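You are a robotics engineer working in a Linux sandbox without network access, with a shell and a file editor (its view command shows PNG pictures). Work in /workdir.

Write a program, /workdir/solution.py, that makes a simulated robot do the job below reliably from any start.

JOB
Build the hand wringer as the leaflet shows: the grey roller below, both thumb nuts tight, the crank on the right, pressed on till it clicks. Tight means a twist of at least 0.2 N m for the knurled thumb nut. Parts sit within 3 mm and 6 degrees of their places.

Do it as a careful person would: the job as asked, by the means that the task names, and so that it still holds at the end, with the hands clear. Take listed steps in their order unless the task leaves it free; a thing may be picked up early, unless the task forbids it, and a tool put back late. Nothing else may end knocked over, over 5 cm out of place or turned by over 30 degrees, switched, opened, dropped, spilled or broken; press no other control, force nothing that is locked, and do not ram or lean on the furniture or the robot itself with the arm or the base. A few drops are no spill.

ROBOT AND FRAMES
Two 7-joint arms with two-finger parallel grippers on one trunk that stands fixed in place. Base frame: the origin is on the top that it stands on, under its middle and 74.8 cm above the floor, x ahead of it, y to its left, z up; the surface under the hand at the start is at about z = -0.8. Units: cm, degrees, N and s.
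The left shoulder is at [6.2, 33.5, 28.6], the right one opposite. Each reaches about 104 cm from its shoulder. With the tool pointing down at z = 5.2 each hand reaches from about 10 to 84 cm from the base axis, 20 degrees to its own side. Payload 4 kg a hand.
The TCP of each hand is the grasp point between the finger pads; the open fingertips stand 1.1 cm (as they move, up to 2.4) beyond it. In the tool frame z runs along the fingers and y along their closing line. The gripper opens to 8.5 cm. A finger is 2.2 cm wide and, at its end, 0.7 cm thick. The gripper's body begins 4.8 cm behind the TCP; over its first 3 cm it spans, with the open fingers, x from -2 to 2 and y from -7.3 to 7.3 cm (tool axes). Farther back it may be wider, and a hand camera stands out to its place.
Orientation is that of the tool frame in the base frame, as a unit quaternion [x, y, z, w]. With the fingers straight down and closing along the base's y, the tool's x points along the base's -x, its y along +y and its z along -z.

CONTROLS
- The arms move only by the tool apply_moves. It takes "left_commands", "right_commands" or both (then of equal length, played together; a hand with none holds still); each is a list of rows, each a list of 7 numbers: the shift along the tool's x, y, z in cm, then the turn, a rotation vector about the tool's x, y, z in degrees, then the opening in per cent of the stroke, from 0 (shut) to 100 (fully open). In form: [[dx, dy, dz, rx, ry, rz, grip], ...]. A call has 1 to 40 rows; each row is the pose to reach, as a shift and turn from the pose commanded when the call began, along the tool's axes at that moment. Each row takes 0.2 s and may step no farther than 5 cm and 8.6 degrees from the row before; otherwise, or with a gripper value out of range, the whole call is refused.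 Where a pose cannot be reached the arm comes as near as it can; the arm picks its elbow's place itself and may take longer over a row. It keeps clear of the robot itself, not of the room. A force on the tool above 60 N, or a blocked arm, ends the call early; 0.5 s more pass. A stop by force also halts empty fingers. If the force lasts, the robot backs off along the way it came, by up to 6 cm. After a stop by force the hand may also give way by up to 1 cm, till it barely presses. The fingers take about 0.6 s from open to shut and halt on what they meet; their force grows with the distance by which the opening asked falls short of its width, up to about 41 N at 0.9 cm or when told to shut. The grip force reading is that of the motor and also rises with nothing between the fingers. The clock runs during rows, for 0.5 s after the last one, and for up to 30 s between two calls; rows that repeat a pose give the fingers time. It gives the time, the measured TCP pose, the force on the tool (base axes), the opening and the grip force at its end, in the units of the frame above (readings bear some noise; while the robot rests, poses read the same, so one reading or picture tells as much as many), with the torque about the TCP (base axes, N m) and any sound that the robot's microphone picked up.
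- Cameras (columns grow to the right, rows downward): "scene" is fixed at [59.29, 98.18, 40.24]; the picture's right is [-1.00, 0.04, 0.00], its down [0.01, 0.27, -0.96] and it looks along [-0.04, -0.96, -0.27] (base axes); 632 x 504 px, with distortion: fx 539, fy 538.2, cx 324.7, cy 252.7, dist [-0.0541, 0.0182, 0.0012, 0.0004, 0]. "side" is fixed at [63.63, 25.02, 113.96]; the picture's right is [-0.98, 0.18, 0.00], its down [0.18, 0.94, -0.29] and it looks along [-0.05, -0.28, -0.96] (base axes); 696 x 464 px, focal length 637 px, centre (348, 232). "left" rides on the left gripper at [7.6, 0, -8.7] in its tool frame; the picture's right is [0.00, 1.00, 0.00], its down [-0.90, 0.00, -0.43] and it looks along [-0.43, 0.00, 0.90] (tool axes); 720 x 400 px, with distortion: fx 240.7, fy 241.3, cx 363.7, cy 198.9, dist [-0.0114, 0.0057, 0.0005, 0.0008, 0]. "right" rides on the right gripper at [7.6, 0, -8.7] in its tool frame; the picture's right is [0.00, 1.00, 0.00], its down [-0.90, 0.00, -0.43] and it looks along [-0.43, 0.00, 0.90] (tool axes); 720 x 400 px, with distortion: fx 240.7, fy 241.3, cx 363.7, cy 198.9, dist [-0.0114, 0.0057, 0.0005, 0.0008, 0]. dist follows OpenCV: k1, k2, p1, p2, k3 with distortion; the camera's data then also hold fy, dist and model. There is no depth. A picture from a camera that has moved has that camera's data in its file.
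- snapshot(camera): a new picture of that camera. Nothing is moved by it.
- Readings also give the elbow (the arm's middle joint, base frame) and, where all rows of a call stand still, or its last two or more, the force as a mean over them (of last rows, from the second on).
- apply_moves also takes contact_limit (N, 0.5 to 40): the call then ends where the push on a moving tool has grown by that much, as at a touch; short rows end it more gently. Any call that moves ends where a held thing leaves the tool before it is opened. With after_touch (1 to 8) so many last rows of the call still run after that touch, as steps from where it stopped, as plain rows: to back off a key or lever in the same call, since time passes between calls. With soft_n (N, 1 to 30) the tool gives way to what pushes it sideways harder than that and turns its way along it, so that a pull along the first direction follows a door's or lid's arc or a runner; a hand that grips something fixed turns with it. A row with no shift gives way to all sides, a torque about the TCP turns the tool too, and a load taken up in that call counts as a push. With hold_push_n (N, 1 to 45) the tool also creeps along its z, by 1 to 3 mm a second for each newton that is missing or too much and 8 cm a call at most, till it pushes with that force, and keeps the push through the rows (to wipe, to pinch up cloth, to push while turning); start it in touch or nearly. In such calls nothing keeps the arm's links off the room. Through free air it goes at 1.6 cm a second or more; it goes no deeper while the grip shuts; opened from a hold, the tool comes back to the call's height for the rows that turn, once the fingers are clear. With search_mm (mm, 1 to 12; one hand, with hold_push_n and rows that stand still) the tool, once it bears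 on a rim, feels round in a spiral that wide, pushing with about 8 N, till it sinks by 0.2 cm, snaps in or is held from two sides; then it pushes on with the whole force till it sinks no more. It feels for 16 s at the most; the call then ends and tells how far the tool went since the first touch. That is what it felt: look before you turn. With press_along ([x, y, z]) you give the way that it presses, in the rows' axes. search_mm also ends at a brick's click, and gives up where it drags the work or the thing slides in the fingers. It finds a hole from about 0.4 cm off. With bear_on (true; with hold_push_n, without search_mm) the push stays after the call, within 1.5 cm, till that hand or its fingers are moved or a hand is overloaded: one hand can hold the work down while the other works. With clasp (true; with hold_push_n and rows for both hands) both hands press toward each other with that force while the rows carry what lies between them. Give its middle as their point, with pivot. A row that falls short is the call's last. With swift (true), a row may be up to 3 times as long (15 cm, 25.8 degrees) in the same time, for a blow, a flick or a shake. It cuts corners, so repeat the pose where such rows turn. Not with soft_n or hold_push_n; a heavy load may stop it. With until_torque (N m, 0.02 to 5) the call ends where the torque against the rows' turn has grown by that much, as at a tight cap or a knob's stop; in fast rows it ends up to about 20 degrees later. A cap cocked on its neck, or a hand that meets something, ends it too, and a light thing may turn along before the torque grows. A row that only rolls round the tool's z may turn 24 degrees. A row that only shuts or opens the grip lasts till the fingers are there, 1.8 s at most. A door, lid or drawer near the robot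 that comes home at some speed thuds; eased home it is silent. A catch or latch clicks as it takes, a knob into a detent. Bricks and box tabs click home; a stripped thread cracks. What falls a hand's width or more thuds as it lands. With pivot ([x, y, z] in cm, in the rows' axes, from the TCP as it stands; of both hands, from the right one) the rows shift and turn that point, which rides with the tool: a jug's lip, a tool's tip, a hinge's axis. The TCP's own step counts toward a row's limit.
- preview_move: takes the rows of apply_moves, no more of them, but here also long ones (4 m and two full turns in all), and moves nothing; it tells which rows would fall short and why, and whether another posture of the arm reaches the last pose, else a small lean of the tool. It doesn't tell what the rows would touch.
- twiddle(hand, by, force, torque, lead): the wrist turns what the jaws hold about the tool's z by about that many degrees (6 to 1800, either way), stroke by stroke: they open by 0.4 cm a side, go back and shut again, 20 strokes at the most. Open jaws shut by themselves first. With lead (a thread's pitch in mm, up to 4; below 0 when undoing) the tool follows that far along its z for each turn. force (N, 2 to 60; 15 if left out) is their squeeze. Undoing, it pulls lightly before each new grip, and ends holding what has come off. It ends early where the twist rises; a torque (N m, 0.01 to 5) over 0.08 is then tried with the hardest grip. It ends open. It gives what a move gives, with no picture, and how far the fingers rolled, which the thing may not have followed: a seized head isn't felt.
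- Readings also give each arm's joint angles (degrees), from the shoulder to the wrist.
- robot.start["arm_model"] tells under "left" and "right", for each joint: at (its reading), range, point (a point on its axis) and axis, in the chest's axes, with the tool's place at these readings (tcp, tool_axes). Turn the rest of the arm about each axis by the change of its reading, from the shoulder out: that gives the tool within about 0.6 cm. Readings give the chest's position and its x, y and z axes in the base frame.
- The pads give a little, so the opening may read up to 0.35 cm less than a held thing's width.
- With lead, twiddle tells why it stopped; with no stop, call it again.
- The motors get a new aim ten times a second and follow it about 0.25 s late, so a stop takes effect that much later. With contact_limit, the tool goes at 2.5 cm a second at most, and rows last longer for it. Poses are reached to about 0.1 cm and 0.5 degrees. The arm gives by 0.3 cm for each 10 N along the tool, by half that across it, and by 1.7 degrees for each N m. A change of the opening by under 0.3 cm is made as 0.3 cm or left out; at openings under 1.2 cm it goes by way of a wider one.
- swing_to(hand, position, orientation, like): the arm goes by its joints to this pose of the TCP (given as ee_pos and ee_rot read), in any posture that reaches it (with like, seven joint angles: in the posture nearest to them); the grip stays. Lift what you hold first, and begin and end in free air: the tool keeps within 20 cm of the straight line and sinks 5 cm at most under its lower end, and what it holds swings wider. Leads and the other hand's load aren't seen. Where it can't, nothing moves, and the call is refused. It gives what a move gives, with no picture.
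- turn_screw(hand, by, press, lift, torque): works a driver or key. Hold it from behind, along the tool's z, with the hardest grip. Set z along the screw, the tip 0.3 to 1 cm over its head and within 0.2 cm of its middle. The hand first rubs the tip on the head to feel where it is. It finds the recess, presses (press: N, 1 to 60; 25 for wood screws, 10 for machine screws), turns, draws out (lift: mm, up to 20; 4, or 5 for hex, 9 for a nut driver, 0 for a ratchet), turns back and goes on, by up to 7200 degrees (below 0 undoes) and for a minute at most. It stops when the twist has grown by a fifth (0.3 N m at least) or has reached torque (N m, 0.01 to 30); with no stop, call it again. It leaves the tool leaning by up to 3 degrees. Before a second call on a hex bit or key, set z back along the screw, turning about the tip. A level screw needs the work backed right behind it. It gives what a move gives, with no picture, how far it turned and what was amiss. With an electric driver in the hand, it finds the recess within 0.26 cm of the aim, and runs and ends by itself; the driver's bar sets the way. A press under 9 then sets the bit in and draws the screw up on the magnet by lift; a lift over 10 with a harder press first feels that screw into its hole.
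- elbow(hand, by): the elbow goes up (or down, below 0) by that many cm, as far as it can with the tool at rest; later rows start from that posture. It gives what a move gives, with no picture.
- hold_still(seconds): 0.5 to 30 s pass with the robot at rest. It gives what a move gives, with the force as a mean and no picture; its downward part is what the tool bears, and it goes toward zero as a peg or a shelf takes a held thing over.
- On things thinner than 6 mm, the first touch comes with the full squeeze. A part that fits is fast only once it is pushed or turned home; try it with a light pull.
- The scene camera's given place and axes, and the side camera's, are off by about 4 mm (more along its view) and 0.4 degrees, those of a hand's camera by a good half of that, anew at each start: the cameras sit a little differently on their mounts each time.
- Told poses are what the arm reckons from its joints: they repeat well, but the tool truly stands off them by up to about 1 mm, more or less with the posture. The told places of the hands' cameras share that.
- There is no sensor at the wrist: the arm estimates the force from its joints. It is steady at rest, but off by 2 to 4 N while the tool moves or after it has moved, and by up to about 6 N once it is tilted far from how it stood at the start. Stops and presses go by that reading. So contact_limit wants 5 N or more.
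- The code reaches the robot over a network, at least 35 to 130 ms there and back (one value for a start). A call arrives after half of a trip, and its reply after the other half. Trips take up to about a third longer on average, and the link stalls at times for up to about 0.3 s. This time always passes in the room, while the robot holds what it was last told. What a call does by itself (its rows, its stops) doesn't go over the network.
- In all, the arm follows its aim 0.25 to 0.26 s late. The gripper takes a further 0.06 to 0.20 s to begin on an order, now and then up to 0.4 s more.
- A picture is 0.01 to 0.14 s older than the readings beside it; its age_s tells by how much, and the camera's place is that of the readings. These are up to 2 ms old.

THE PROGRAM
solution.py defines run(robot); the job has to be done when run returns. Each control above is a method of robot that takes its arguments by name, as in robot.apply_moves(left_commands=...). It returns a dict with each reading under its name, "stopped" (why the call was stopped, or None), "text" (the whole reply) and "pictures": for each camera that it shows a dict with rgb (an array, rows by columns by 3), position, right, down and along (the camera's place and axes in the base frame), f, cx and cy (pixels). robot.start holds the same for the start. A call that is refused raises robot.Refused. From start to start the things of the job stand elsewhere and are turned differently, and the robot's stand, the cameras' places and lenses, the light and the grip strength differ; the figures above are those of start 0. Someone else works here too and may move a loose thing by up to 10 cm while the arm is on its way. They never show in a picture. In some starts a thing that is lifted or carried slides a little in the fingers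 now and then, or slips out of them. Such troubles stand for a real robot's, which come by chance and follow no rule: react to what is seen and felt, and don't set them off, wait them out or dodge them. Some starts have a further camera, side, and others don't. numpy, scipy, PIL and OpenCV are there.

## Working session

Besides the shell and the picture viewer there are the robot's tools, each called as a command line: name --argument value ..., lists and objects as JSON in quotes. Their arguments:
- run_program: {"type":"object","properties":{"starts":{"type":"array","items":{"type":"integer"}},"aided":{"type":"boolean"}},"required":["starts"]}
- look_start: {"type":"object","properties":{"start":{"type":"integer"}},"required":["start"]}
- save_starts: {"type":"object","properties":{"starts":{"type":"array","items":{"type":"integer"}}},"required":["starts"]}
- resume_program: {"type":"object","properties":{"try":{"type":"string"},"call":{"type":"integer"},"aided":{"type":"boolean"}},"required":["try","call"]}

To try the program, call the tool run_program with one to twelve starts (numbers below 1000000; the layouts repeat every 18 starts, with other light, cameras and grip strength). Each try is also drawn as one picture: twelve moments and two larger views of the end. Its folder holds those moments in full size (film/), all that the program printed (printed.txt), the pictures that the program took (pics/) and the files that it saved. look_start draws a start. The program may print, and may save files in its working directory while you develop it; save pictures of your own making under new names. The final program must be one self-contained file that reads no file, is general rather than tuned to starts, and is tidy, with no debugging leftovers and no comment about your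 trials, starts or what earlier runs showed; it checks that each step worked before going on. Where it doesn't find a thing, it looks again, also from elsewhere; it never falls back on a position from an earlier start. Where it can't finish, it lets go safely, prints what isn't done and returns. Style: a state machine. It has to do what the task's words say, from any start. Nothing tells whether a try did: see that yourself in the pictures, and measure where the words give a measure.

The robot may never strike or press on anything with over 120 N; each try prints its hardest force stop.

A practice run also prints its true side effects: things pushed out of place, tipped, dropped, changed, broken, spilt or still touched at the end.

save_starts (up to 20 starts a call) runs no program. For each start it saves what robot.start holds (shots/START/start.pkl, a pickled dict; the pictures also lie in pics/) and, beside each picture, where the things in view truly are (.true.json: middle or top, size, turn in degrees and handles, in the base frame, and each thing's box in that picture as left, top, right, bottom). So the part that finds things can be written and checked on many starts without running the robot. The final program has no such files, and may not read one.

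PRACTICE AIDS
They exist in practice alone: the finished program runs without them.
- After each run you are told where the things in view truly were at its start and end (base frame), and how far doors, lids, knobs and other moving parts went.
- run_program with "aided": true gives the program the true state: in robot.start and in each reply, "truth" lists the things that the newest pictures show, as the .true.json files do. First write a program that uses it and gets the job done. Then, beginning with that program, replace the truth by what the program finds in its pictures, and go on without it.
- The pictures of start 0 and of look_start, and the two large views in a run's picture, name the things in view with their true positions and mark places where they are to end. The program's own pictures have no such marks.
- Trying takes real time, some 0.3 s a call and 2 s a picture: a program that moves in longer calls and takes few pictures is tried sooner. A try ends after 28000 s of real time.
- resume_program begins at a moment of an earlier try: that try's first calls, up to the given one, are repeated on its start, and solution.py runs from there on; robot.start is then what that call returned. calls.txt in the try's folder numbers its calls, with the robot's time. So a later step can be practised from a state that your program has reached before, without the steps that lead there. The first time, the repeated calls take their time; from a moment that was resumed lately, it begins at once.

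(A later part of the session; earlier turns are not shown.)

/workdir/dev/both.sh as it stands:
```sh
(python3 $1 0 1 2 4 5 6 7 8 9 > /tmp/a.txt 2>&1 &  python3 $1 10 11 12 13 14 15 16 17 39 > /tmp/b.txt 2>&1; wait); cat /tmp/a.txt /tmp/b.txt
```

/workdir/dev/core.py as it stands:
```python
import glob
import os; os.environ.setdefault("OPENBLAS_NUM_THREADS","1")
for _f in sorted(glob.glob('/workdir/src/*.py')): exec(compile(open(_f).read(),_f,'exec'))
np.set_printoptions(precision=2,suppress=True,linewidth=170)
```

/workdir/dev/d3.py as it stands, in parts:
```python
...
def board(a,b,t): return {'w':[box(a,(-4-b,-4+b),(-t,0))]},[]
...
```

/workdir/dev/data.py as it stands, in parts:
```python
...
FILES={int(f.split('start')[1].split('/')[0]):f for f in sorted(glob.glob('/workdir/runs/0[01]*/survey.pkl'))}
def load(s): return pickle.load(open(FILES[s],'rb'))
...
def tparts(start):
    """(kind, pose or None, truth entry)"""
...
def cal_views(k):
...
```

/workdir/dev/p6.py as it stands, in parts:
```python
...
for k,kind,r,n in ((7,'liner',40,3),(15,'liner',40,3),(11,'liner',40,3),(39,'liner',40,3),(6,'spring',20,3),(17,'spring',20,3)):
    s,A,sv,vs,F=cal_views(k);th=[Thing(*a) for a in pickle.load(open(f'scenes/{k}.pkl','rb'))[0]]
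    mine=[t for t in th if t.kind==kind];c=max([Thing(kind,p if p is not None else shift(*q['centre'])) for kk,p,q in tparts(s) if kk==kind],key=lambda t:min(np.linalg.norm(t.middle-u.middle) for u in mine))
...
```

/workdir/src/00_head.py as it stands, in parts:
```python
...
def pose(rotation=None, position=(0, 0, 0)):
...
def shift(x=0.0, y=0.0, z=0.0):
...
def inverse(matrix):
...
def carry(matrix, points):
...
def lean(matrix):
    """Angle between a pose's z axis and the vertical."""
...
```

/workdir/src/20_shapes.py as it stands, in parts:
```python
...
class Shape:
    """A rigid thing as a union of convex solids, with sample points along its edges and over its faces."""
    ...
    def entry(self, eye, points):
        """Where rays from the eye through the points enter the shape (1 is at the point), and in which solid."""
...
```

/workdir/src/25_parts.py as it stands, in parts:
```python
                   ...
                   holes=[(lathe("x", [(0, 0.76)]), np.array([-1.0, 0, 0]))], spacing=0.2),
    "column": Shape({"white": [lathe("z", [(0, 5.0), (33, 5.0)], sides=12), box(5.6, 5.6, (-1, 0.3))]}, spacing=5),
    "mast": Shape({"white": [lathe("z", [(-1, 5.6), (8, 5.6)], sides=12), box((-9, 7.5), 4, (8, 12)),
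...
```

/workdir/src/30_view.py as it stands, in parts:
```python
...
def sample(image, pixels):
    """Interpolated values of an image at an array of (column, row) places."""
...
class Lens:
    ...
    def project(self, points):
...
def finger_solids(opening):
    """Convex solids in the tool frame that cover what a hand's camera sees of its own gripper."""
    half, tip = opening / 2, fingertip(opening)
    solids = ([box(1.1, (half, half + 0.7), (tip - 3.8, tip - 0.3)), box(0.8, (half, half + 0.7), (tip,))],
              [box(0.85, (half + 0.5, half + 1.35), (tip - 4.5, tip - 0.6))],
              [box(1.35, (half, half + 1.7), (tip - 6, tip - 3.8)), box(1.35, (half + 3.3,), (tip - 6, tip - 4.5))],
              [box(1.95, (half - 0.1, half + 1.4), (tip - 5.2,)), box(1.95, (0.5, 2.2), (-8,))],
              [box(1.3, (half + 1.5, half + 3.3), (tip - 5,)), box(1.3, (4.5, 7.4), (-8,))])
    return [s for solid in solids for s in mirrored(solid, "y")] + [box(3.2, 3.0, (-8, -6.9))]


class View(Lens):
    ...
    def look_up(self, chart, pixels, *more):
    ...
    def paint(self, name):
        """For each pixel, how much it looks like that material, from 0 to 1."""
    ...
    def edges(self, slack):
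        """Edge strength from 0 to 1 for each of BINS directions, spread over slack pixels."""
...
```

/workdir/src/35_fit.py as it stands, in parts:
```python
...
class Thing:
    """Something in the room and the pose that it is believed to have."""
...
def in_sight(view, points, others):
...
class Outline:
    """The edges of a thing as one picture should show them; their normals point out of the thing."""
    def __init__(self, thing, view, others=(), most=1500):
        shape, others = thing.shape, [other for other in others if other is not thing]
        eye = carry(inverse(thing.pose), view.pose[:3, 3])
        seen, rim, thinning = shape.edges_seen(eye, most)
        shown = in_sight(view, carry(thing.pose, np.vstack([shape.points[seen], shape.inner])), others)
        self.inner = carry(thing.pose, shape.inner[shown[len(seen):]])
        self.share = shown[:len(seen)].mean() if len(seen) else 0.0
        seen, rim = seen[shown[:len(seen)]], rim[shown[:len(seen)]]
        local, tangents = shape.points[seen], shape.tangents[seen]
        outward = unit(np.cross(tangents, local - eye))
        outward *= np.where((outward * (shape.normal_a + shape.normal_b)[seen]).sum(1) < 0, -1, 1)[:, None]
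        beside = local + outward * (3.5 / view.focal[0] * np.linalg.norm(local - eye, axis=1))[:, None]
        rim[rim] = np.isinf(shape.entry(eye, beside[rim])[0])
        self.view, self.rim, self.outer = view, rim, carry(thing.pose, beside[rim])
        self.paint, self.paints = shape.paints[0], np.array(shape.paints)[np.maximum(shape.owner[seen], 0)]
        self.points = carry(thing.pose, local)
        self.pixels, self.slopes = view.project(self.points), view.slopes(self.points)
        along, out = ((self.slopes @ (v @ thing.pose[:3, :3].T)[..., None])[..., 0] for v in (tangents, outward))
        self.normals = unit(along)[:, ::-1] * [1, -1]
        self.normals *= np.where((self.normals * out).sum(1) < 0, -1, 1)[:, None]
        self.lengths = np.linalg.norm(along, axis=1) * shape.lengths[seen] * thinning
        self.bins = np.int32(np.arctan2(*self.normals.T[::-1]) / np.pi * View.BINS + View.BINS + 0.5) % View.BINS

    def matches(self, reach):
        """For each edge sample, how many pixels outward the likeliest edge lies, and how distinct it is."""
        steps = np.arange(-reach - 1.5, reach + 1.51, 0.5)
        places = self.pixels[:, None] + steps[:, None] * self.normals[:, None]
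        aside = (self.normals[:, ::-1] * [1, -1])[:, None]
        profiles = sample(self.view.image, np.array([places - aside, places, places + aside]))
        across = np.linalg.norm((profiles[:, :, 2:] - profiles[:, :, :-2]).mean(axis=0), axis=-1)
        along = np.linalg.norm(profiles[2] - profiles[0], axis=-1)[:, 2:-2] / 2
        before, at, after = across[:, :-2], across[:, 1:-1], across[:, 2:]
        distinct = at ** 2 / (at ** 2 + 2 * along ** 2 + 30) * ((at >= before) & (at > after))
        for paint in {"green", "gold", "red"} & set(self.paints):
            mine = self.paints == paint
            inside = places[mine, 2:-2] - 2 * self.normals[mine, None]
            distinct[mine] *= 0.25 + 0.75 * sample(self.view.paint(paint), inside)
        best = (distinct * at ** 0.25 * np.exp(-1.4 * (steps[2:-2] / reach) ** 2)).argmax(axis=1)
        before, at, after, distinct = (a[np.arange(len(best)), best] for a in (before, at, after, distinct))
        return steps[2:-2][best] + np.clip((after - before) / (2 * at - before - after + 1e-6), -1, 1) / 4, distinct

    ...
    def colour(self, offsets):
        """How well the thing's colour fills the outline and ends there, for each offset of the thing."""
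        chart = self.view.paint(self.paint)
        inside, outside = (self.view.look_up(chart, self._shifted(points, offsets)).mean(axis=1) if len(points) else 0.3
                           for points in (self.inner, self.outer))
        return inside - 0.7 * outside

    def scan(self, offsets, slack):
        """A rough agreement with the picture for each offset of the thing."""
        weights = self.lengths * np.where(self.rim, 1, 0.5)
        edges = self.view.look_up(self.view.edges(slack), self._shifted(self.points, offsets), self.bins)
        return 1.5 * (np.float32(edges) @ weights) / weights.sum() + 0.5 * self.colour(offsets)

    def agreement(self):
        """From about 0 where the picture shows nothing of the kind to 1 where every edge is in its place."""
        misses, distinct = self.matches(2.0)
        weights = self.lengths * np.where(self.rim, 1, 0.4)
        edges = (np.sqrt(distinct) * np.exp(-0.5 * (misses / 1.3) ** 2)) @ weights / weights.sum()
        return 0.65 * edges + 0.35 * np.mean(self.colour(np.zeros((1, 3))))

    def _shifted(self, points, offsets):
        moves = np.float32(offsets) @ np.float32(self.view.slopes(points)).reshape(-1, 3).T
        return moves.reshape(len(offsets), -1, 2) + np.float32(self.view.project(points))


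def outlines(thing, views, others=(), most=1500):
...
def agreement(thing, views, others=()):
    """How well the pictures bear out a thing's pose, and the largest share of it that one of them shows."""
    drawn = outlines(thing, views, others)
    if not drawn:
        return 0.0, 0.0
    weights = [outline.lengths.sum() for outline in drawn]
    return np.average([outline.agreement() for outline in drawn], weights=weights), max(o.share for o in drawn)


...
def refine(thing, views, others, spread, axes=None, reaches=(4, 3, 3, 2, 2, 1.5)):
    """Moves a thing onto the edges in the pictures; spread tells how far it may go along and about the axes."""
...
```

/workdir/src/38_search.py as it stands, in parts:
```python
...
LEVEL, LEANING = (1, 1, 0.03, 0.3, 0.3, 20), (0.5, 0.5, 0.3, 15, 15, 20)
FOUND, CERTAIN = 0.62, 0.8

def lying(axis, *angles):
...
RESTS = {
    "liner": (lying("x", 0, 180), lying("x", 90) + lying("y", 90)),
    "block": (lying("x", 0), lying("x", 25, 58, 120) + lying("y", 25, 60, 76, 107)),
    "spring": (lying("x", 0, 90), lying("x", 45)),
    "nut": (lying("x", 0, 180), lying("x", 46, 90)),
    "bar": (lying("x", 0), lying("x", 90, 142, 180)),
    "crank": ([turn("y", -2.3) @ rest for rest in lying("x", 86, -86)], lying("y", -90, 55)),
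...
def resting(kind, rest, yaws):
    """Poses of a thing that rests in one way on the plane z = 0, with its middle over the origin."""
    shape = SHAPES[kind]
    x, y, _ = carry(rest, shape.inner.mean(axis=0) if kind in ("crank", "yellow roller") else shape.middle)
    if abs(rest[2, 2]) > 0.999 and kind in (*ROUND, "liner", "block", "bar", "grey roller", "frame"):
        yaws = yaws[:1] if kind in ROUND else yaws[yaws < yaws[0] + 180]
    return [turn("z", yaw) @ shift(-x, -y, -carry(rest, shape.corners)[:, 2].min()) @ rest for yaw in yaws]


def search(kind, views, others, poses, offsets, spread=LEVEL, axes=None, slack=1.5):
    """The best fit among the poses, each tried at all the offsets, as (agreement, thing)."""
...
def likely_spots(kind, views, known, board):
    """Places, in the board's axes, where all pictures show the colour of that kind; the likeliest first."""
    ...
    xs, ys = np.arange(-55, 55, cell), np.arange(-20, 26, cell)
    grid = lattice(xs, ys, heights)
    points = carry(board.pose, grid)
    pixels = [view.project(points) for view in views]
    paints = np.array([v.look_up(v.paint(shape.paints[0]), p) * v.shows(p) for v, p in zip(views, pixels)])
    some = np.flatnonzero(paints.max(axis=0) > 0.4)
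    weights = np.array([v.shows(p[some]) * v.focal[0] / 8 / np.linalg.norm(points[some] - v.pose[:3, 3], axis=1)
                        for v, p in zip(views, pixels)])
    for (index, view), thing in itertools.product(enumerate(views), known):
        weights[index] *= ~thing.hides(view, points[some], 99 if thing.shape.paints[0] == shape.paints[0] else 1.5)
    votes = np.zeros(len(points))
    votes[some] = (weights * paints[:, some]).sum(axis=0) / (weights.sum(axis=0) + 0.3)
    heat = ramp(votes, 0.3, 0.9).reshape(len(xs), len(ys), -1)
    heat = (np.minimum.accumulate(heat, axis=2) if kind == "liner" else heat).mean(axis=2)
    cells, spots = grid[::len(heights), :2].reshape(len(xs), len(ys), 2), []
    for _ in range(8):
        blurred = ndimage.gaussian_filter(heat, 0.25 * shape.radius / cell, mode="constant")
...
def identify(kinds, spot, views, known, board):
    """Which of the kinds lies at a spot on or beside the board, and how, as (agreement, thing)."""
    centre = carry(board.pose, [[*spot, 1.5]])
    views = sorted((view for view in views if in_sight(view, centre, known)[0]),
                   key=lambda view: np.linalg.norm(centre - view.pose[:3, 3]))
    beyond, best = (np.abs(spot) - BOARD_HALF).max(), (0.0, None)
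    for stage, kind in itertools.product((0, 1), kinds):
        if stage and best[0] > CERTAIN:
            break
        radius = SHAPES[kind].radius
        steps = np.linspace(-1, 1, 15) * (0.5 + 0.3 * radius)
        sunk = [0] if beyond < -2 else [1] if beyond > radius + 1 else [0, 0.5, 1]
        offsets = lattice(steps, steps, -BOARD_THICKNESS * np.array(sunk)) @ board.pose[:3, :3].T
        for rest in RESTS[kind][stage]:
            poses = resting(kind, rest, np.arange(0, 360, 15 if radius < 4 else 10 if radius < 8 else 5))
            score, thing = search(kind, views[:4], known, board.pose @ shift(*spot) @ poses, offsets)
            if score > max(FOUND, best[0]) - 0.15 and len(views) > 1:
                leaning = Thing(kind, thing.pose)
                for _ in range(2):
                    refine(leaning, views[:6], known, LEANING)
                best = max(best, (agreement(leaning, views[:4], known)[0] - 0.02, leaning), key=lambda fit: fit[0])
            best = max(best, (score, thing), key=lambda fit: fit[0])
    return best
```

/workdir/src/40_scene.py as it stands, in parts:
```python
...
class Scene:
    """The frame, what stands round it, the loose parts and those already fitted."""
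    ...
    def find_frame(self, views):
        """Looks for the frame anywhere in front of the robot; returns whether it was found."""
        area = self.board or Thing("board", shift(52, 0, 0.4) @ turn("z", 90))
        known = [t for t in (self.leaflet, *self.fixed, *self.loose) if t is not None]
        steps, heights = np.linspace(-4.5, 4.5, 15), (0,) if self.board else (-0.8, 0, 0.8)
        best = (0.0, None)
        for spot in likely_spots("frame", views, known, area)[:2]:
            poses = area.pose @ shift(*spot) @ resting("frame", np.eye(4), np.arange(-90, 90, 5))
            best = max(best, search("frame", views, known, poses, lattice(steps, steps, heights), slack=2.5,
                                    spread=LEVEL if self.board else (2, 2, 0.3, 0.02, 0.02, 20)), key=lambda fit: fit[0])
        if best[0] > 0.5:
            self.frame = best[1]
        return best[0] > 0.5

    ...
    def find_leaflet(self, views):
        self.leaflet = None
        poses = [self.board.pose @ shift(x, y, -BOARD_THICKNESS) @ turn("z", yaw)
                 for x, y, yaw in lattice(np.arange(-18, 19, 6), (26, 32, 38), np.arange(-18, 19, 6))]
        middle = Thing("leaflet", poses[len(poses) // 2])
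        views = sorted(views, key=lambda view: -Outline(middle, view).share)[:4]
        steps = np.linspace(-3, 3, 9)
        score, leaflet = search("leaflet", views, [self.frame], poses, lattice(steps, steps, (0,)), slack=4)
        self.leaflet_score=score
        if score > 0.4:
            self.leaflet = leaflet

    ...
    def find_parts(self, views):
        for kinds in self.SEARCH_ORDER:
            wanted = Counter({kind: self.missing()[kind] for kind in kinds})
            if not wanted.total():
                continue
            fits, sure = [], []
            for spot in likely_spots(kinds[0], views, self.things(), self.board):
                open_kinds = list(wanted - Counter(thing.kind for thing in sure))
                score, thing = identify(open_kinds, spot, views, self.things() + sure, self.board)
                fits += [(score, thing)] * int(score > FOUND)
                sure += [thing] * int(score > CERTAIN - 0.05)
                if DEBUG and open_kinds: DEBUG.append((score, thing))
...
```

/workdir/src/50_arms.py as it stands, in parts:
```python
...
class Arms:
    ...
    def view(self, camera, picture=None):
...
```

View /workdir/v/a.png

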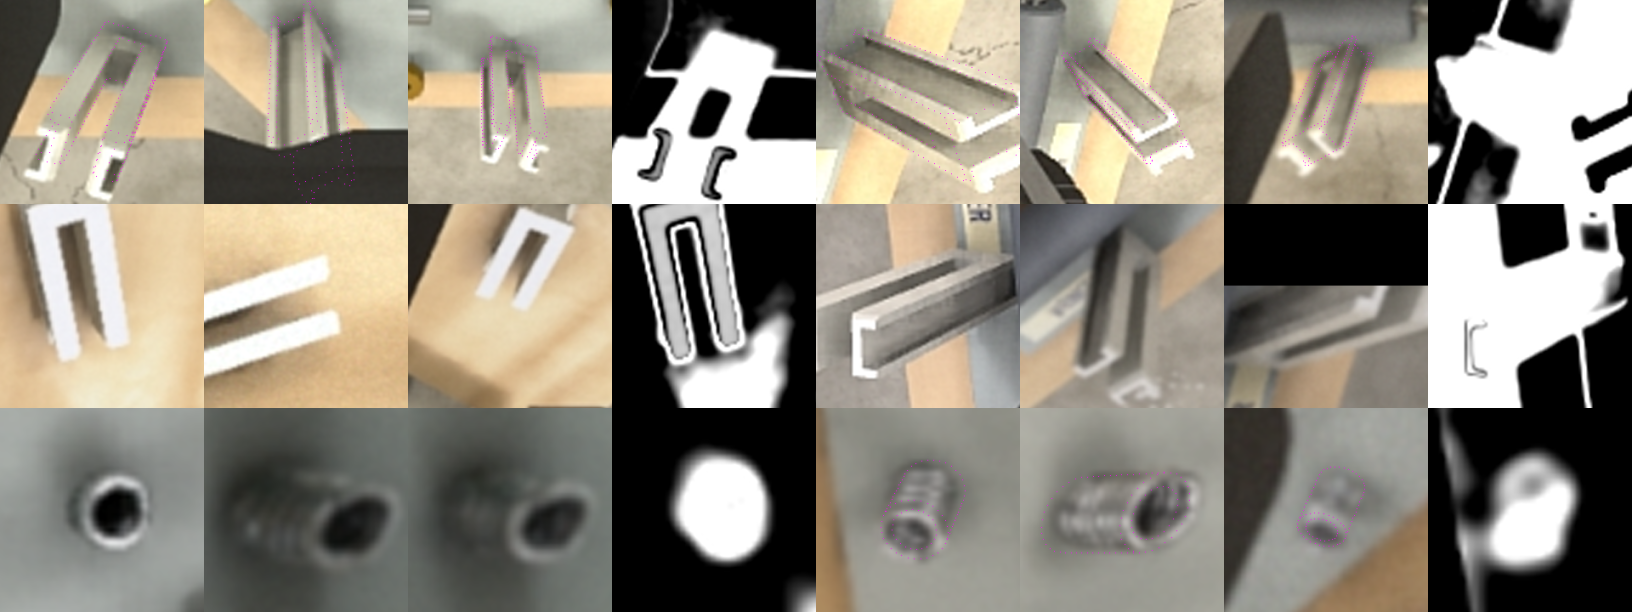

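```bash
cd /workdir && python3 - <<'E'
s=open('src/25_parts.py').read()
s=s.replace('''    "column"''','''    "floor": Shape({"white": [box(90, (-90, -20), (-1.2, -1))]}, spacing=30),
    "column"''')
open('src/25_parts.py','w').write(s)
s=open('src/38_search.py').read()
s=s.replace("itertools.product(enumerate(views), known):",'itertools.product(enumerate(views), [*known, Thing("floor", board.pose)]):')
s=s.replace("(0.5 + 0.3 * radius)","(0.5 + min(0.4 * radius, 3))")
open('src/38_search.py','w').write(s)
s=open('src/30_view.py').read()
s=s.replace("box(3.2, 3.0, (-8, -6.9))","box(3.5, 3.0, (-8, -6.9))")
open('src/30_view.py','w').write(s)
s=open('src/35_fit.py').read()
s=s.replace('''        self.inner = carry(thing.pose, shape.inner[shown[len(seen):]])
''','''        core = shape.inner[shown[len(seen):]]
''')
s=s.replace('''        beside = local + outward * (3.5 / view.focal[0] * np.linalg.norm(local - eye, axis=1))[:, None]
        rim[rim] = np.isinf(shape.entry(eye, beside[rim])[0])
        self.view, self.rim, self.outer = view, rim, carry(thing.pose, beside[rim])
''','''        aside = outward * (2.7 / view.focal[0] * carry(inverse(view.pose) @ thing.pose, local)[:, 2:])
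        rim[rim] = np.isinf(shape.entry(eye, (local + aside)[rim])[0])
        self.view, self.rim = view, rim
        self.inner = carry(thing.pose, np.vstack([core[::2], (local - 0.5 * aside)[rim]]))
        self.outer = carry(thing.pose, (local + aside)[rim])
''')
s=s.replace('''            inside = places[mine, 2:-2] - 2 * self.normals[mine, None]
            distinct[mine] *= 0.25 + 0.75 * sample(self.view.paint(paint), inside)
''','''            inside, outside = (sample(self.view.paint(paint), places[mine, 2:-2] + way * self.normals[mine, None])
                               for way in (-2, 3))
            distinct[mine] *= 0.1 + 0.9 * inside * (1 - outside * self.rim[mine, None])
''')
s=s.replace("return 0.65 * edges + 0.35 *","return 0.6 * edges + 0.4 *").replace("return 1.5 * (np.float32(edges) @ weights) / weights.sum() + 0.5 * self.colour(offsets)","return 1.5 * (np.float32(edges) @ weights) / weights.sum() + self.colour(offsets)")
open('src/35_fit.py','w').write(s)
E
cd dev; sh both.sh p8.py
```

```text
0 4+1+59s F0.59 [0.69 1.32 0.11 0.69] L0.65 [0.4 1.5] 5 grey r 0.66|bar 0.67|crank 0.75|(0.65)|(0.57)|liner 0.67 !!d43.31 yaw-71 tilt90/0|(0.68)|(0.71)|nut 0.74|(0.67)|block 0.68|block 0.71|spring 0.77|spring 0.72|(0.51)|(0.51)|(0.65) 
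1 3+1+42s F0.57 [0.55 0.55 0.06 0.29] L0.69 [0.1 1.3] 5 grey r 0.62|crank 0.70|block 0.75|block 0.68|(0.55)|(0.68)|(0.68)|spring 0.72|spring 0.74|(0.56)|(0.67)|(0.54) 
2 3+1+27s F0.71 [0.45 0.04 0.13 0.2 ] L0.74 [0.4 1.6] 5 grey r 0.67|bar 0.72|crank 0.74|block 0.77|spring 0.76|spring 0.73|(0.59)|(0.66)|(0.71) 
4 3+1+35s F0.67 [0.29 0.75 0.08 0.42] L0.76 [0.3 0.2] 5 grey r 0.66|crank 0.76|block 0.74|block 0.74|(0.74)|spring 0.73|spring 0.68|(0.55)|(0.67)|(0.81) 
5 3+1+49s F0.62 [0.44 1.46 0.08 0.5 ] L0.66 [0.3 0.9] 5 grey r 0.66|crank 0.75|liner 0.73|(0.60)|block 0.71|(0.71)|block 0.72|(0.59)|(0.68)|(0.64)|spring 0.74|spring 0.73|(0.54)|(0.53) 
6 3+1+44s F0.67 [0.16 0.87 0.11 0.46] L0.75 [0.4 1.5] 5 grey r 0.66|bar 0.71|crank 0.74|liner 0.77|(0.75)|block 0.72|nut 0.73|nut 0.72|block 0.75|(0.75)|spring 0.74|(0.62)|(0.61)|(0.57)|(0.59) {'spring': 1}
7 3+1+47s F0.52 [1.02 0.4  0.07 0.09] L0.68 [0.1 0.7] 5 grey r 0.66|crank 0.73|liner 0.76|(0.58)|(0.50)|liner 0.69 !!d51.98 yaw73 tilt101/0|(0.52)|block 0.75|(0.74)|nut 0.69|nut 0.75|block 0.74|(0.72)|spring 0.76|spring 0.74|(0.62)|(0.53)|(0.52)|(0.69)|(0.60) 
8 3+2+38s F0.68 [0.15 0.21 0.11 0.42] L0.74 [0.4 0.7] 5 grey r 0.67|bar 0.78|crank 0.72|block 0.68|nut 0.78|nut 0.64|(0.56)|(0.78)|spring 0.77 
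9 no frame None
10 4+1+36s F0.56 [0.41 0.81 0.05 0.15] L0.74 [0.2 0.4] 5 grey r 0.67|crank 0.73|block 0.77|(0.72)|nut 0.74|block 0.75|spring 0.72|spring 0.72|(0.53)|(0.66)|(0.55)|(0.50) 
11 3+1+47s F0.60 [0.5  0.08 0.15 0.38] L0.55 [0.3 0.5] 5 (0.61)|crank 0.74|liner 0.77|liner 0.68 !!d0.40 yaw-2 tilt90/90|(0.51)|(0.64)|block 0.63|block 0.71|nut 0.72|(0.69)|(0.68)|spring 0.78|(0.54)|(0.60) {'grey roller': 1}
12 3+1+20s F0.59 [0.86 0.89 0.05 0.52] L0.73 [0.2 1. ] 5 grey r 0.69|crank 0.71|liner 0.76|nut 0.76 
13 3+1+39s F0.68 [0.43 0.06 0.08 0.23] L0.66 [0.2 0.3] 5 grey r 0.68|bar 0.76|crank 0.76|liner 0.74|liner 0.81 !!d0.51 yaw59 tilt90/90|(0.56)|(0.67)|block 0.71|block 0.73|(0.73)|spring 0.72|spring 0.76|(0.57)|(0.53) 
14 3+1+29s F0.61 [0.19 0.44 0.1  0.42] L0.83 [0.3 0.7] 5 grey r 0.63|bar 0.76|crank 0.70|block 0.67|(0.60)|spring 0.70|(0.58)|(0.66) {'spring': 1}
15 no frame None
16 3+2+34s F0.54 [0.39 0.25 0.01 0.11] L0.74 [0.1 0.9] 5 grey r 0.63|bar 0.74|crank 0.76|liner 0.77|block 0.75|block 0.75|spring 0.75|spring 0.73|(0.52)|(0.58)|(0.59) 
17 3+1+39s F0.58 [0.63 0.1  0.04 0.23] L0.71 [0.1 0.6] 5 (0.62)|(0.52)|crank 0.78|liner 0.72|liner 0.77|(0.59)|block 0.67|(0.61)|(0.61)|spring 0.68|(0.61)|(0.62) {'grey roller': 1, 'block': 1, 'spring': 1, 'bar': 1}
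39 3+1+46s F0.65 [0.3  0.37 0.06 0.14] L0.65 [0.1 0.9] 5 grey r 0.63|bar 0.71|crank 0.72|liner 0.65|liner 0.64 !!d0.18 yaw-0 tilt180/0|(0.55)|block 0.66|spring 0.77 
```

```bash
cd /workdir/dev && cat > p9.py <<'E'
from data import *
import sys,core
def feats(t,vs,known):
    R=[]
    for o in outlines(t,vs,known):
        m,d=o.matches(2.0);pa=o.paints;o.paints=np.array(['x']*len(pa));m0,d0=o.matches(2.0);w=o.lengths;r=o.rim;f=[]
        av=lambda x,sel:(x*w)[sel].sum()/(w[sel].sum()+1e-6)
        for mm,dd,tol in ((m,d,1.3),(m0,d0,1.3),(m0,d0,.7)): f+=[av(np.sqrt(dd)*np.exp(-.5*(mm/tol)**2),sel) for sel in (r,~r)]
        ch=o.view.paint(o.paint);f.append(sample(ch,o.view.project(o.inner[:max(1,len(o.inner)-r.sum())])).mean() if len(o.inner) else 0)
        f+=[av(sample(ch,o.pixels+k*o.normals),r) for k in (-1.5,2.7,5)]
        g=o.view.edges(0).max(2).astype(np.float32);f.append(av(sample(g,o.pixels+4*o.normals),r))
        R.append(f+[w.sum(),o.share])
    return np.array(R)
og=core.search
for k in map(int,sys.argv[1:]):
    s,A,sv,vs,F=cal_views(k);th=[Thing(*a) for a in pickle.load(open(f'scenes/{k}.pkl','rb'))[0]];out=[];done=['frame','leaflet','mast','column','holder']
    def rec(kind,views,known,*a,**kw):
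        sc,t=og(kind,views,known,*a,**kw)
        if t is not None:
            d,q=min([(np.linalg.norm(t.middle-q['centre']),q) for kk,p,q in tparts(s) if kk==kind],key=lambda a:a[0]);yaw=np.degrees(np.arctan2(t.pose[1,0],t.pose[0,0]));dy=(yaw-q['yaw']+90)%180-90
            ok=d<.33 and not(kind in('liner','block','bar','nut','spring') and abs(lean(t.pose)-q['tilt'])>9) and not(kind in('liner','block','bar') and q['tilt']<10 and abs(dy)>6)
            out.append((k,kind,si,ok,d,lean(t.pose),q['tilt'],carry(inverse(F),t.middle),feats(t,views,known)))
        return 0.0,t
    core.search=rec
    for kinds in Scene.SEARCH_ORDER:
        known=[t for t in th if t.kind in done]
        for si,spot in enumerate(likely_spots(kinds[0],vs,known,th[0])): identify(kinds,spot,vs,known,th[0])
        done+=kinds
    pickle.dump(out,open(f'/tmp/f{k}.pkl','wb'))
E
time sh both.sh p9.py; cat > p10.py <<'E'
from data import *
D=[r for k in FILES for r in pickle.load(open(f'/tmp/f{k}.pkl','rb')) if len(r[-1])]
print('rimP inP rim in rim.7 in.7 core ring out2.7 out5 outedge')
for kind in RESTS:
    R=[r for r in D if r[1]==kind];X=np.array([np.average(r[-1][:,:-2],0,r[-1][:,-2]**2) for r in R]);y=np.array([r[3] for r in R]);near=np.array([r[4]<2.5 for r in R])
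    b=.6*X[:,2]+.4*(X[:,6]-.7*X[:,9]);print(kind,y.sum(),len(y));print('  T',X[y].mean(0),'\n   ',X[y].std(0))
    for n,sel in (('near',~y&near),('far',~y&~near)):
        i=np.flatnonzero(sel);i=i[np.argsort(-b[i])[:15]]
        if len(i): print('  '+n[0],X[i].mean(0))
E
python3 p10.py
```

```text
rimP inP rim in rim.7 in.7 core ring out2.7 out5 outedge
liner 31 529
  T [0.78 0.79 0.78 0.79 0.69 0.68 0.95 0.87 0.12 0.1  0.36] 
    [0.06 0.04 0.06 0.04 0.06 0.05 0.08 0.09 0.11 0.1  0.05]
  n [0.71 0.71 0.71 0.71 0.59 0.56 0.96 0.87 0.16 0.14 0.36]
  f [0.61 0.4  0.61 0.4  0.5  0.25 0.94 0.85 0.27 0.24 0.44]
block 55 840
  T [0.71 0.65 0.77 0.68 0.66 0.55 0.96 0.74 0.02 0.02 0.37] 
    [0.08 0.07 0.07 0.07 0.1  0.08 0.03 0.09 0.02 0.01 0.03]
  n [0.61 0.51 0.69 0.54 0.56 0.37 0.98 0.76 0.11 0.07 0.39]
  f [0.78 0.54 0.79 0.54 0.71 0.42 1.   1.   0.14 0.12 0.55]
spring 36 365
  T [0.72 0.81 0.72 0.81 0.57 0.69 0.91 0.82 0.19 0.06 0.36] 
    [0.07 0.06 0.07 0.06 0.08 0.09 0.05 0.14 0.08 0.04 0.03]
  n [0.67 0.54 0.67 0.54 0.5  0.37 0.93 0.81 0.21 0.06 0.39]
  f [0.75 0.6  0.75 0.6  0.61 0.48 0.97 0.92 0.53 0.17 0.35]
nut 36 420
  T [0.81 0.82 0.87 0.89 0.79 0.82 0.87 0.85 0.   0.   0.42] 
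    [0.07 0.1  0.04 0.09 0.06 0.11 0.14 0.11 0.   0.   0.05]
  n [0.84 0.35 0.84 0.35 0.72 0.21 1.   0.94 0.   0.   0.44]
  f [0.79 0.67 0.8  0.67 0.67 0.6  0.96 0.98 0.04 0.03 0.56]
bar 17 128
  T [0.76 0.72 0.81 0.74 0.71 0.61 0.97 0.74 0.01 0.01 0.44] 
    [0.04 0.05 0.03 0.04 0.05 0.06 0.03 0.1  0.01 0.   0.04]
  n [0.53 0.42 0.61 0.45 0.46 0.3  0.92 0.6  0.09 0.05 0.44]
  f [0.33 0.28 0.43 0.35 0.32 0.23 0.78 0.46 0.17 0.15 0.38]
crank 28 72
  T [0.67 0.67 0.69 0.68 0.58 0.56 0.86 0.57 0.05 0.04 0.44] 
    [0.19 0.15 0.17 0.15 0.18 0.16 0.13 0.05 0.05 0.04 0.03]
  n [0.46 0.49 0.51 0.52 0.37 0.39 0.72 0.5  0.11 0.08 0.44]
  f [0.44 0.39 0.48 0.41 0.32 0.25 0.93 0.5  0.06 0.03 0.44]
grey roller 18 29
  T [0.78 0.65 0.78 0.65 0.71 0.49 0.96 0.43 0.   0.   0.34] 
    [0.02 0.04 0.02 0.04 0.03 0.05 0.03 0.07 0.   0.   0.04]
  f [0.37 0.28 0.37 0.28 0.25 0.18 0.21 0.08 0.01 0.   0.35]
yellow roller 18 59
  T [0.88 0.67 0.88 0.67 0.82 0.54 0.98 0.72 0.01 0.   0.37] 
    [0.02 0.06 0.02 0.06 0.02 0.07 0.02 0.03 0.01 0.   0.02]
  f [0.2  0.21 0.35 0.26 0.23 0.16 0.27 0.07 0.02 0.01 0.28]
real	9m10.271s
user	18m8.386s
sys	0m0.334s
```

```bash
cd /workdir && python3 - <<'E'
s=open('src/35_fit.py').read()
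s=s.replace('''        core = shape.inner[shown[len(seen):]]
''','''        self.inner = carry(thing.pose, shape.inner[shown[len(seen):]])
''')
i=s.index("        aside = outward * (2.7");j=s.index("        self.points = carry(thing.pose, local)")
s=s[:i]+'''        beside = local + outward * (3.2 / view.focal[0] * carry(inverse(view.pose) @ thing.pose, local)[:, 2:])
        rim[rim] = np.isinf(shape.entry(eye, beside[rim])[0])
        self.view, self.paint, self.rim, self.outer = view, shape.paints[0], rim, carry(thing.pose, beside[rim])
'''+s[j:]
i=s.index('        for paint in {"green"');j=s.index("        best = (distinct")
s=s[:i]+s[j:]
i=s.index('        return inside - 0.7 * outside');j=s.index("    def _shifted")
s=s[:i]+'''        return inside - outside

    def scan(self, offsets, slack):
        """A rough agreement with the picture for each offset of the thing."""
        edges = self.view.look_up(self.view.edges(slack), self._shifted(self.points, offsets), self.bins)
        return np.float32(edges) @ self._importance() + 0.3 * self.colour(offsets)

    def agreement(self):
        """From about 0 where the picture shows nothing of the kind to 1 where every edge is in its place."""
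        misses, distinct = self.matches(2.0)
        edges = (np.sqrt(distinct) * np.exp(-0.5 * (misses / 0.8) ** 2)) @ self._importance()
        return 0.7 * edges + 0.3 * np.mean(self.colour(np.zeros((1, 3))))

    def _importance(self):
        """The edges within the outline count nearly as much as the outline, however few they are."""
        totals = np.where(self.rim, self.lengths @ self.rim, self.lengths @ ~self.rim)
        weights = self.lengths / (totals + 0.1 * self.lengths.sum())
        return weights / weights.sum()

'''+s[j:]
s=s.replace("weights = [outline.lengths.sum() for outline in drawn]","weights = [outline.lengths.sum() ** 2 for outline in drawn]")
open('src/35_fit.py','w').write(s)
s=open('src/38_search.py').read()
s=s.replace("FOUND, CERTAIN = 0.62, 0.8","FOUND, CERTAIN = 0.56, 0.7")
open('src/38_search.py','w').write(s)
s=open('src/40_scene.py').read()
s=s.replace("best[0] > 0.5","best[0] > 0.42").replace("CERTAIN - 0.05","CERTAIN - 0.04").replace("score > 0.4:\n            self.leaflet","score > 0.35:\n            self.leaflet")
open('src/40_scene.py','w').write(s)
E
cd dev; sed -i 's/sc<.78/sc<.68/' p8.py; sh both.sh p8.py
```

```text
0 3+1+27s F0.59 [0.79 0.99 0.11 0.7 ] L0.41 [0.4 1.5] 5 bar 0.68|liner 0.59|(0.51)|block 0.67 
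1 3+1+10s F0.61 [0.49 0.84 0.06 0.29] L0.49 [0.5 2. ] 5  
2 3+1+10s F0.71 [0.46 0.13 0.13 0.19] L0.59 [0.4 1.6] 5 spring 0.66 
4 3+1+14s F0.70 [0.33 0.58 0.08 0.42] L0.59 [0.3 0.1] 5 spring 0.65|(0.52) 
5 3+1+15s F0.59 [0.24 1.3  0.08 0.5 ] L0.46 [0.3 1.2] 5 liner 0.67|spring 0.67 
6 3+1+18s F0.64 [0.17 0.92 0.11 0.48] L0.62 [0.5 1.7] 5 nut 0.76 !!d0.10 yaw-29 tilt5/0|spring 0.58 
7 3+1+16s F0.50 [0.27 0.47 0.08 0.09] L0.50 [0.1 0.7] 5 (0.57)|liner 0.58 !!d51.91 yaw76 tilt80/0 
8 3+1+9s F0.66 [0.3  0.27 0.11 0.43] L0.60 [0.1 0.3] 5  
9 3+1+11s F0.56 [1.04 1.34 0.09 0.37] L0.54 [11.   1.1] 5 bar 0.69 !!d1.17 yaw0 tilt179/4|(0.51) 
10 3+1+15s F0.58 [0.36 0.06 0.04 0.15] L0.59 [0.2 0.4] 5 spring 0.67 
11 3+1+14s F0.57 [0.67 1.02 0.16 0.39] L0.44 [0.2 0.6] 5 liner 0.67|(0.51) 
12 3+2+13s F0.67 [0.63 1.08 0.05 0.52] L0.63 [0.1 0.9] 5  
13 3+1+13s F0.67 [0.31 0.01 0.08 0.23] L0.42 [0.2 0.3] 5  
14 3+1+14s F0.61 [0.11 0.48 0.1  0.44] L0.71 [0.3 0.7] 5 spring 0.67|spring 0.64 
15 3+1+29s F0.53 [0.47 2.84 0.02 0.44] L0.39 [10.8  0.3] 5 (0.55)|liner 0.63|spring 0.65|(0.58) {'liner': 1}
16 3+2+10s F0.63 [0.35 0.3  0.02 0.12] L0.58 [0.1 0.8] 5  
17 3+1+19s F0.63 [0.39 0.14 0.04 0.22] L0.53 [0.1 0.6] 5 bar 0.65 !!d0.26 yaw0 tilt3/4|liner 0.66|spring 0.63|(0.55) {'spring': 1}
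39 3+1+19s F0.69 [0.3  1.08 0.06 0.14] L0.44 [0.2 0.8] 5 liner 0.60|liner 0.57 
```

```bash
cd /workdir
python3 - <<'E'
s=open('src/38_search.py').read()
s=s.replace('"bar": (lying("x", 0), lying("x", 90, 142, 180)),','"bar": (lying("x", 0) + lying("y", 3.5), lying("x", 90, 142, 180)),')
s=s.replace("if abs(rest[2, 2]) > 0.999 and","if abs(rest[2, 2]) > 0.9999 and")
s=s.replace('''            if score > max(FOUND, best[0]) - 0.15 and len(views) > 1:
''','''            doubt = 0.03 * (rest[2, 2] < -0.3)
            if score > max(FOUND, best[0]) - 0.15 and len(views) > 1:
''')
s=s.replace("known)[0] - 0.02, leaning)","known)[0] - doubt - 0.02, leaning)").replace("best = max(best, (score, thing), key=lambda fit: fit[0])\n    return best","best = max(best, (score - doubt, thing), key=lambda fit: fit[0])\n    return best")
open('src/38_search.py','w').write(s)
s=open('src/40_scene.py').read()
s=s.replace('''        if score > 0.35:
            self.leaflet = leaflet
''','''        if score > 0.3:
            # Its printed grid resembles its own edges, so the colour decides where along its plane it stands.
            xs, rises = np.arange(-42, 42.1, 1.0), np.array([0.1, 0.3, 0.5, 0.7])
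            sheet = carry(leaflet.pose, [(x, 15 * rise - 9.5, 26.4 * rise) for x in xs for rise in rises])
            votes = sum(view.look_up(view.paint("white") - view.paint("wood"), view.project(sheet))
                        * in_sight(view, sheet, [self.frame, *self.fixed]) for view in views)
            votes = np.clip(votes.reshape(len(xs), -1).sum(axis=1), -4, 1)
            leaflet.pose = leaflet.pose @ shift(xs[np.convolve(votes, np.ones(43), "same").argmax()])
            refine(leaflet, views, [self.frame], LEVEL, reaches=(12, 12, 8, 6, 4, 3))
            self.leaflet = leaflet
''')
s=s.replace('''        views = sorted(views, key=lambda view: -Outline(middle, view).share)[:4]
''','''        best = sorted(views, key=lambda view: -Outline(middle, view).share)[:4]
''').replace('search("leaflet", views,','search("leaflet", best,')
open('src/40_scene.py','w').write(s)
E
cd dev; sh both.sh p8.py
```

```text
0 3+1+30s F0.59 [0.79 0.99 0.11 0.7 ] L0.41 [0.4 1.7] 5 bar 0.68|liner 0.59|(0.54)|block 0.67 
1 3+1+10s F0.61 [0.49 0.84 0.06 0.29] L0.49 [0.1 2. ] 5  
2 3+1+11s F0.71 [0.46 0.13 0.13 0.19] L0.59 [0.3 1.5] 5 spring 0.66 
4 3+1+15s F0.70 [0.33 0.58 0.08 0.42] L0.59 [0.3 0.2] 5 spring 0.65|(0.52) 
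5 3+1+15s F0.59 [0.24 1.3  0.08 0.5 ] L0.46 [0.3 1. ] 5 liner 0.67|spring 0.67 
6 3+1+17s F0.64 [0.17 0.92 0.11 0.48] L0.62 [0.4 1.5] 5 nut 0.76 !!d0.10 yaw-29 tilt5/0|spring 0.58 
7 3+1+15s F0.50 [0.27 0.47 0.08 0.09] L0.50 [0.3 0.6] 5 (0.57)|liner 0.58 !!d51.93 yaw71 tilt79/0 
8 3+1+9s F0.66 [0.3  0.27 0.11 0.43] L0.60 [0.2 0.6] 5  
9 3+1+9s F0.56 [1.04 1.34 0.09 0.37] L0.54 [0.3 1. ] 5  
10 3+1+17s F0.58 [0.36 0.06 0.04 0.15] L0.59 [0.2 0.2] 5 spring 0.67 
11 3+1+15s F0.57 [0.67 1.02 0.16 0.39] L0.44 [0.2 0.9] 5 liner 0.67|(0.51) 
12 3+1+13s F0.67 [0.63 1.08 0.05 0.52] L0.63 [0.1 0.9] 5  
13 3+1+13s F0.67 [0.31 0.01 0.08 0.23] L0.42 [0.2 0.5] 5  
14 3+1+14s F0.61 [0.11 0.48 0.1  0.44] L0.71 [0.2 0.9] 5 spring 0.67|spring 0.64 
15 3+1+25s F0.53 [0.47 2.84 0.02 0.44] L0.39 [0.2 1.3] 5 (0.54)|liner 0.63|spring 0.65|(0.58) {'liner': 1}
16 3+1+10s F0.63 [0.35 0.3  0.02 0.12] L0.58 [0.1 0.9] 5  
17 3+1+18s F0.63 [0.39 0.14 0.04 0.22] L0.53 [0.1 0.7] 5 liner 0.66|spring 0.63|(0.55) {'spring': 1}
39 3+1+19s F0.69 [0.3  1.08 0.06 0.14] L0.44 [0.1 0.8] 5 liner 0.60|liner 0.57 
```

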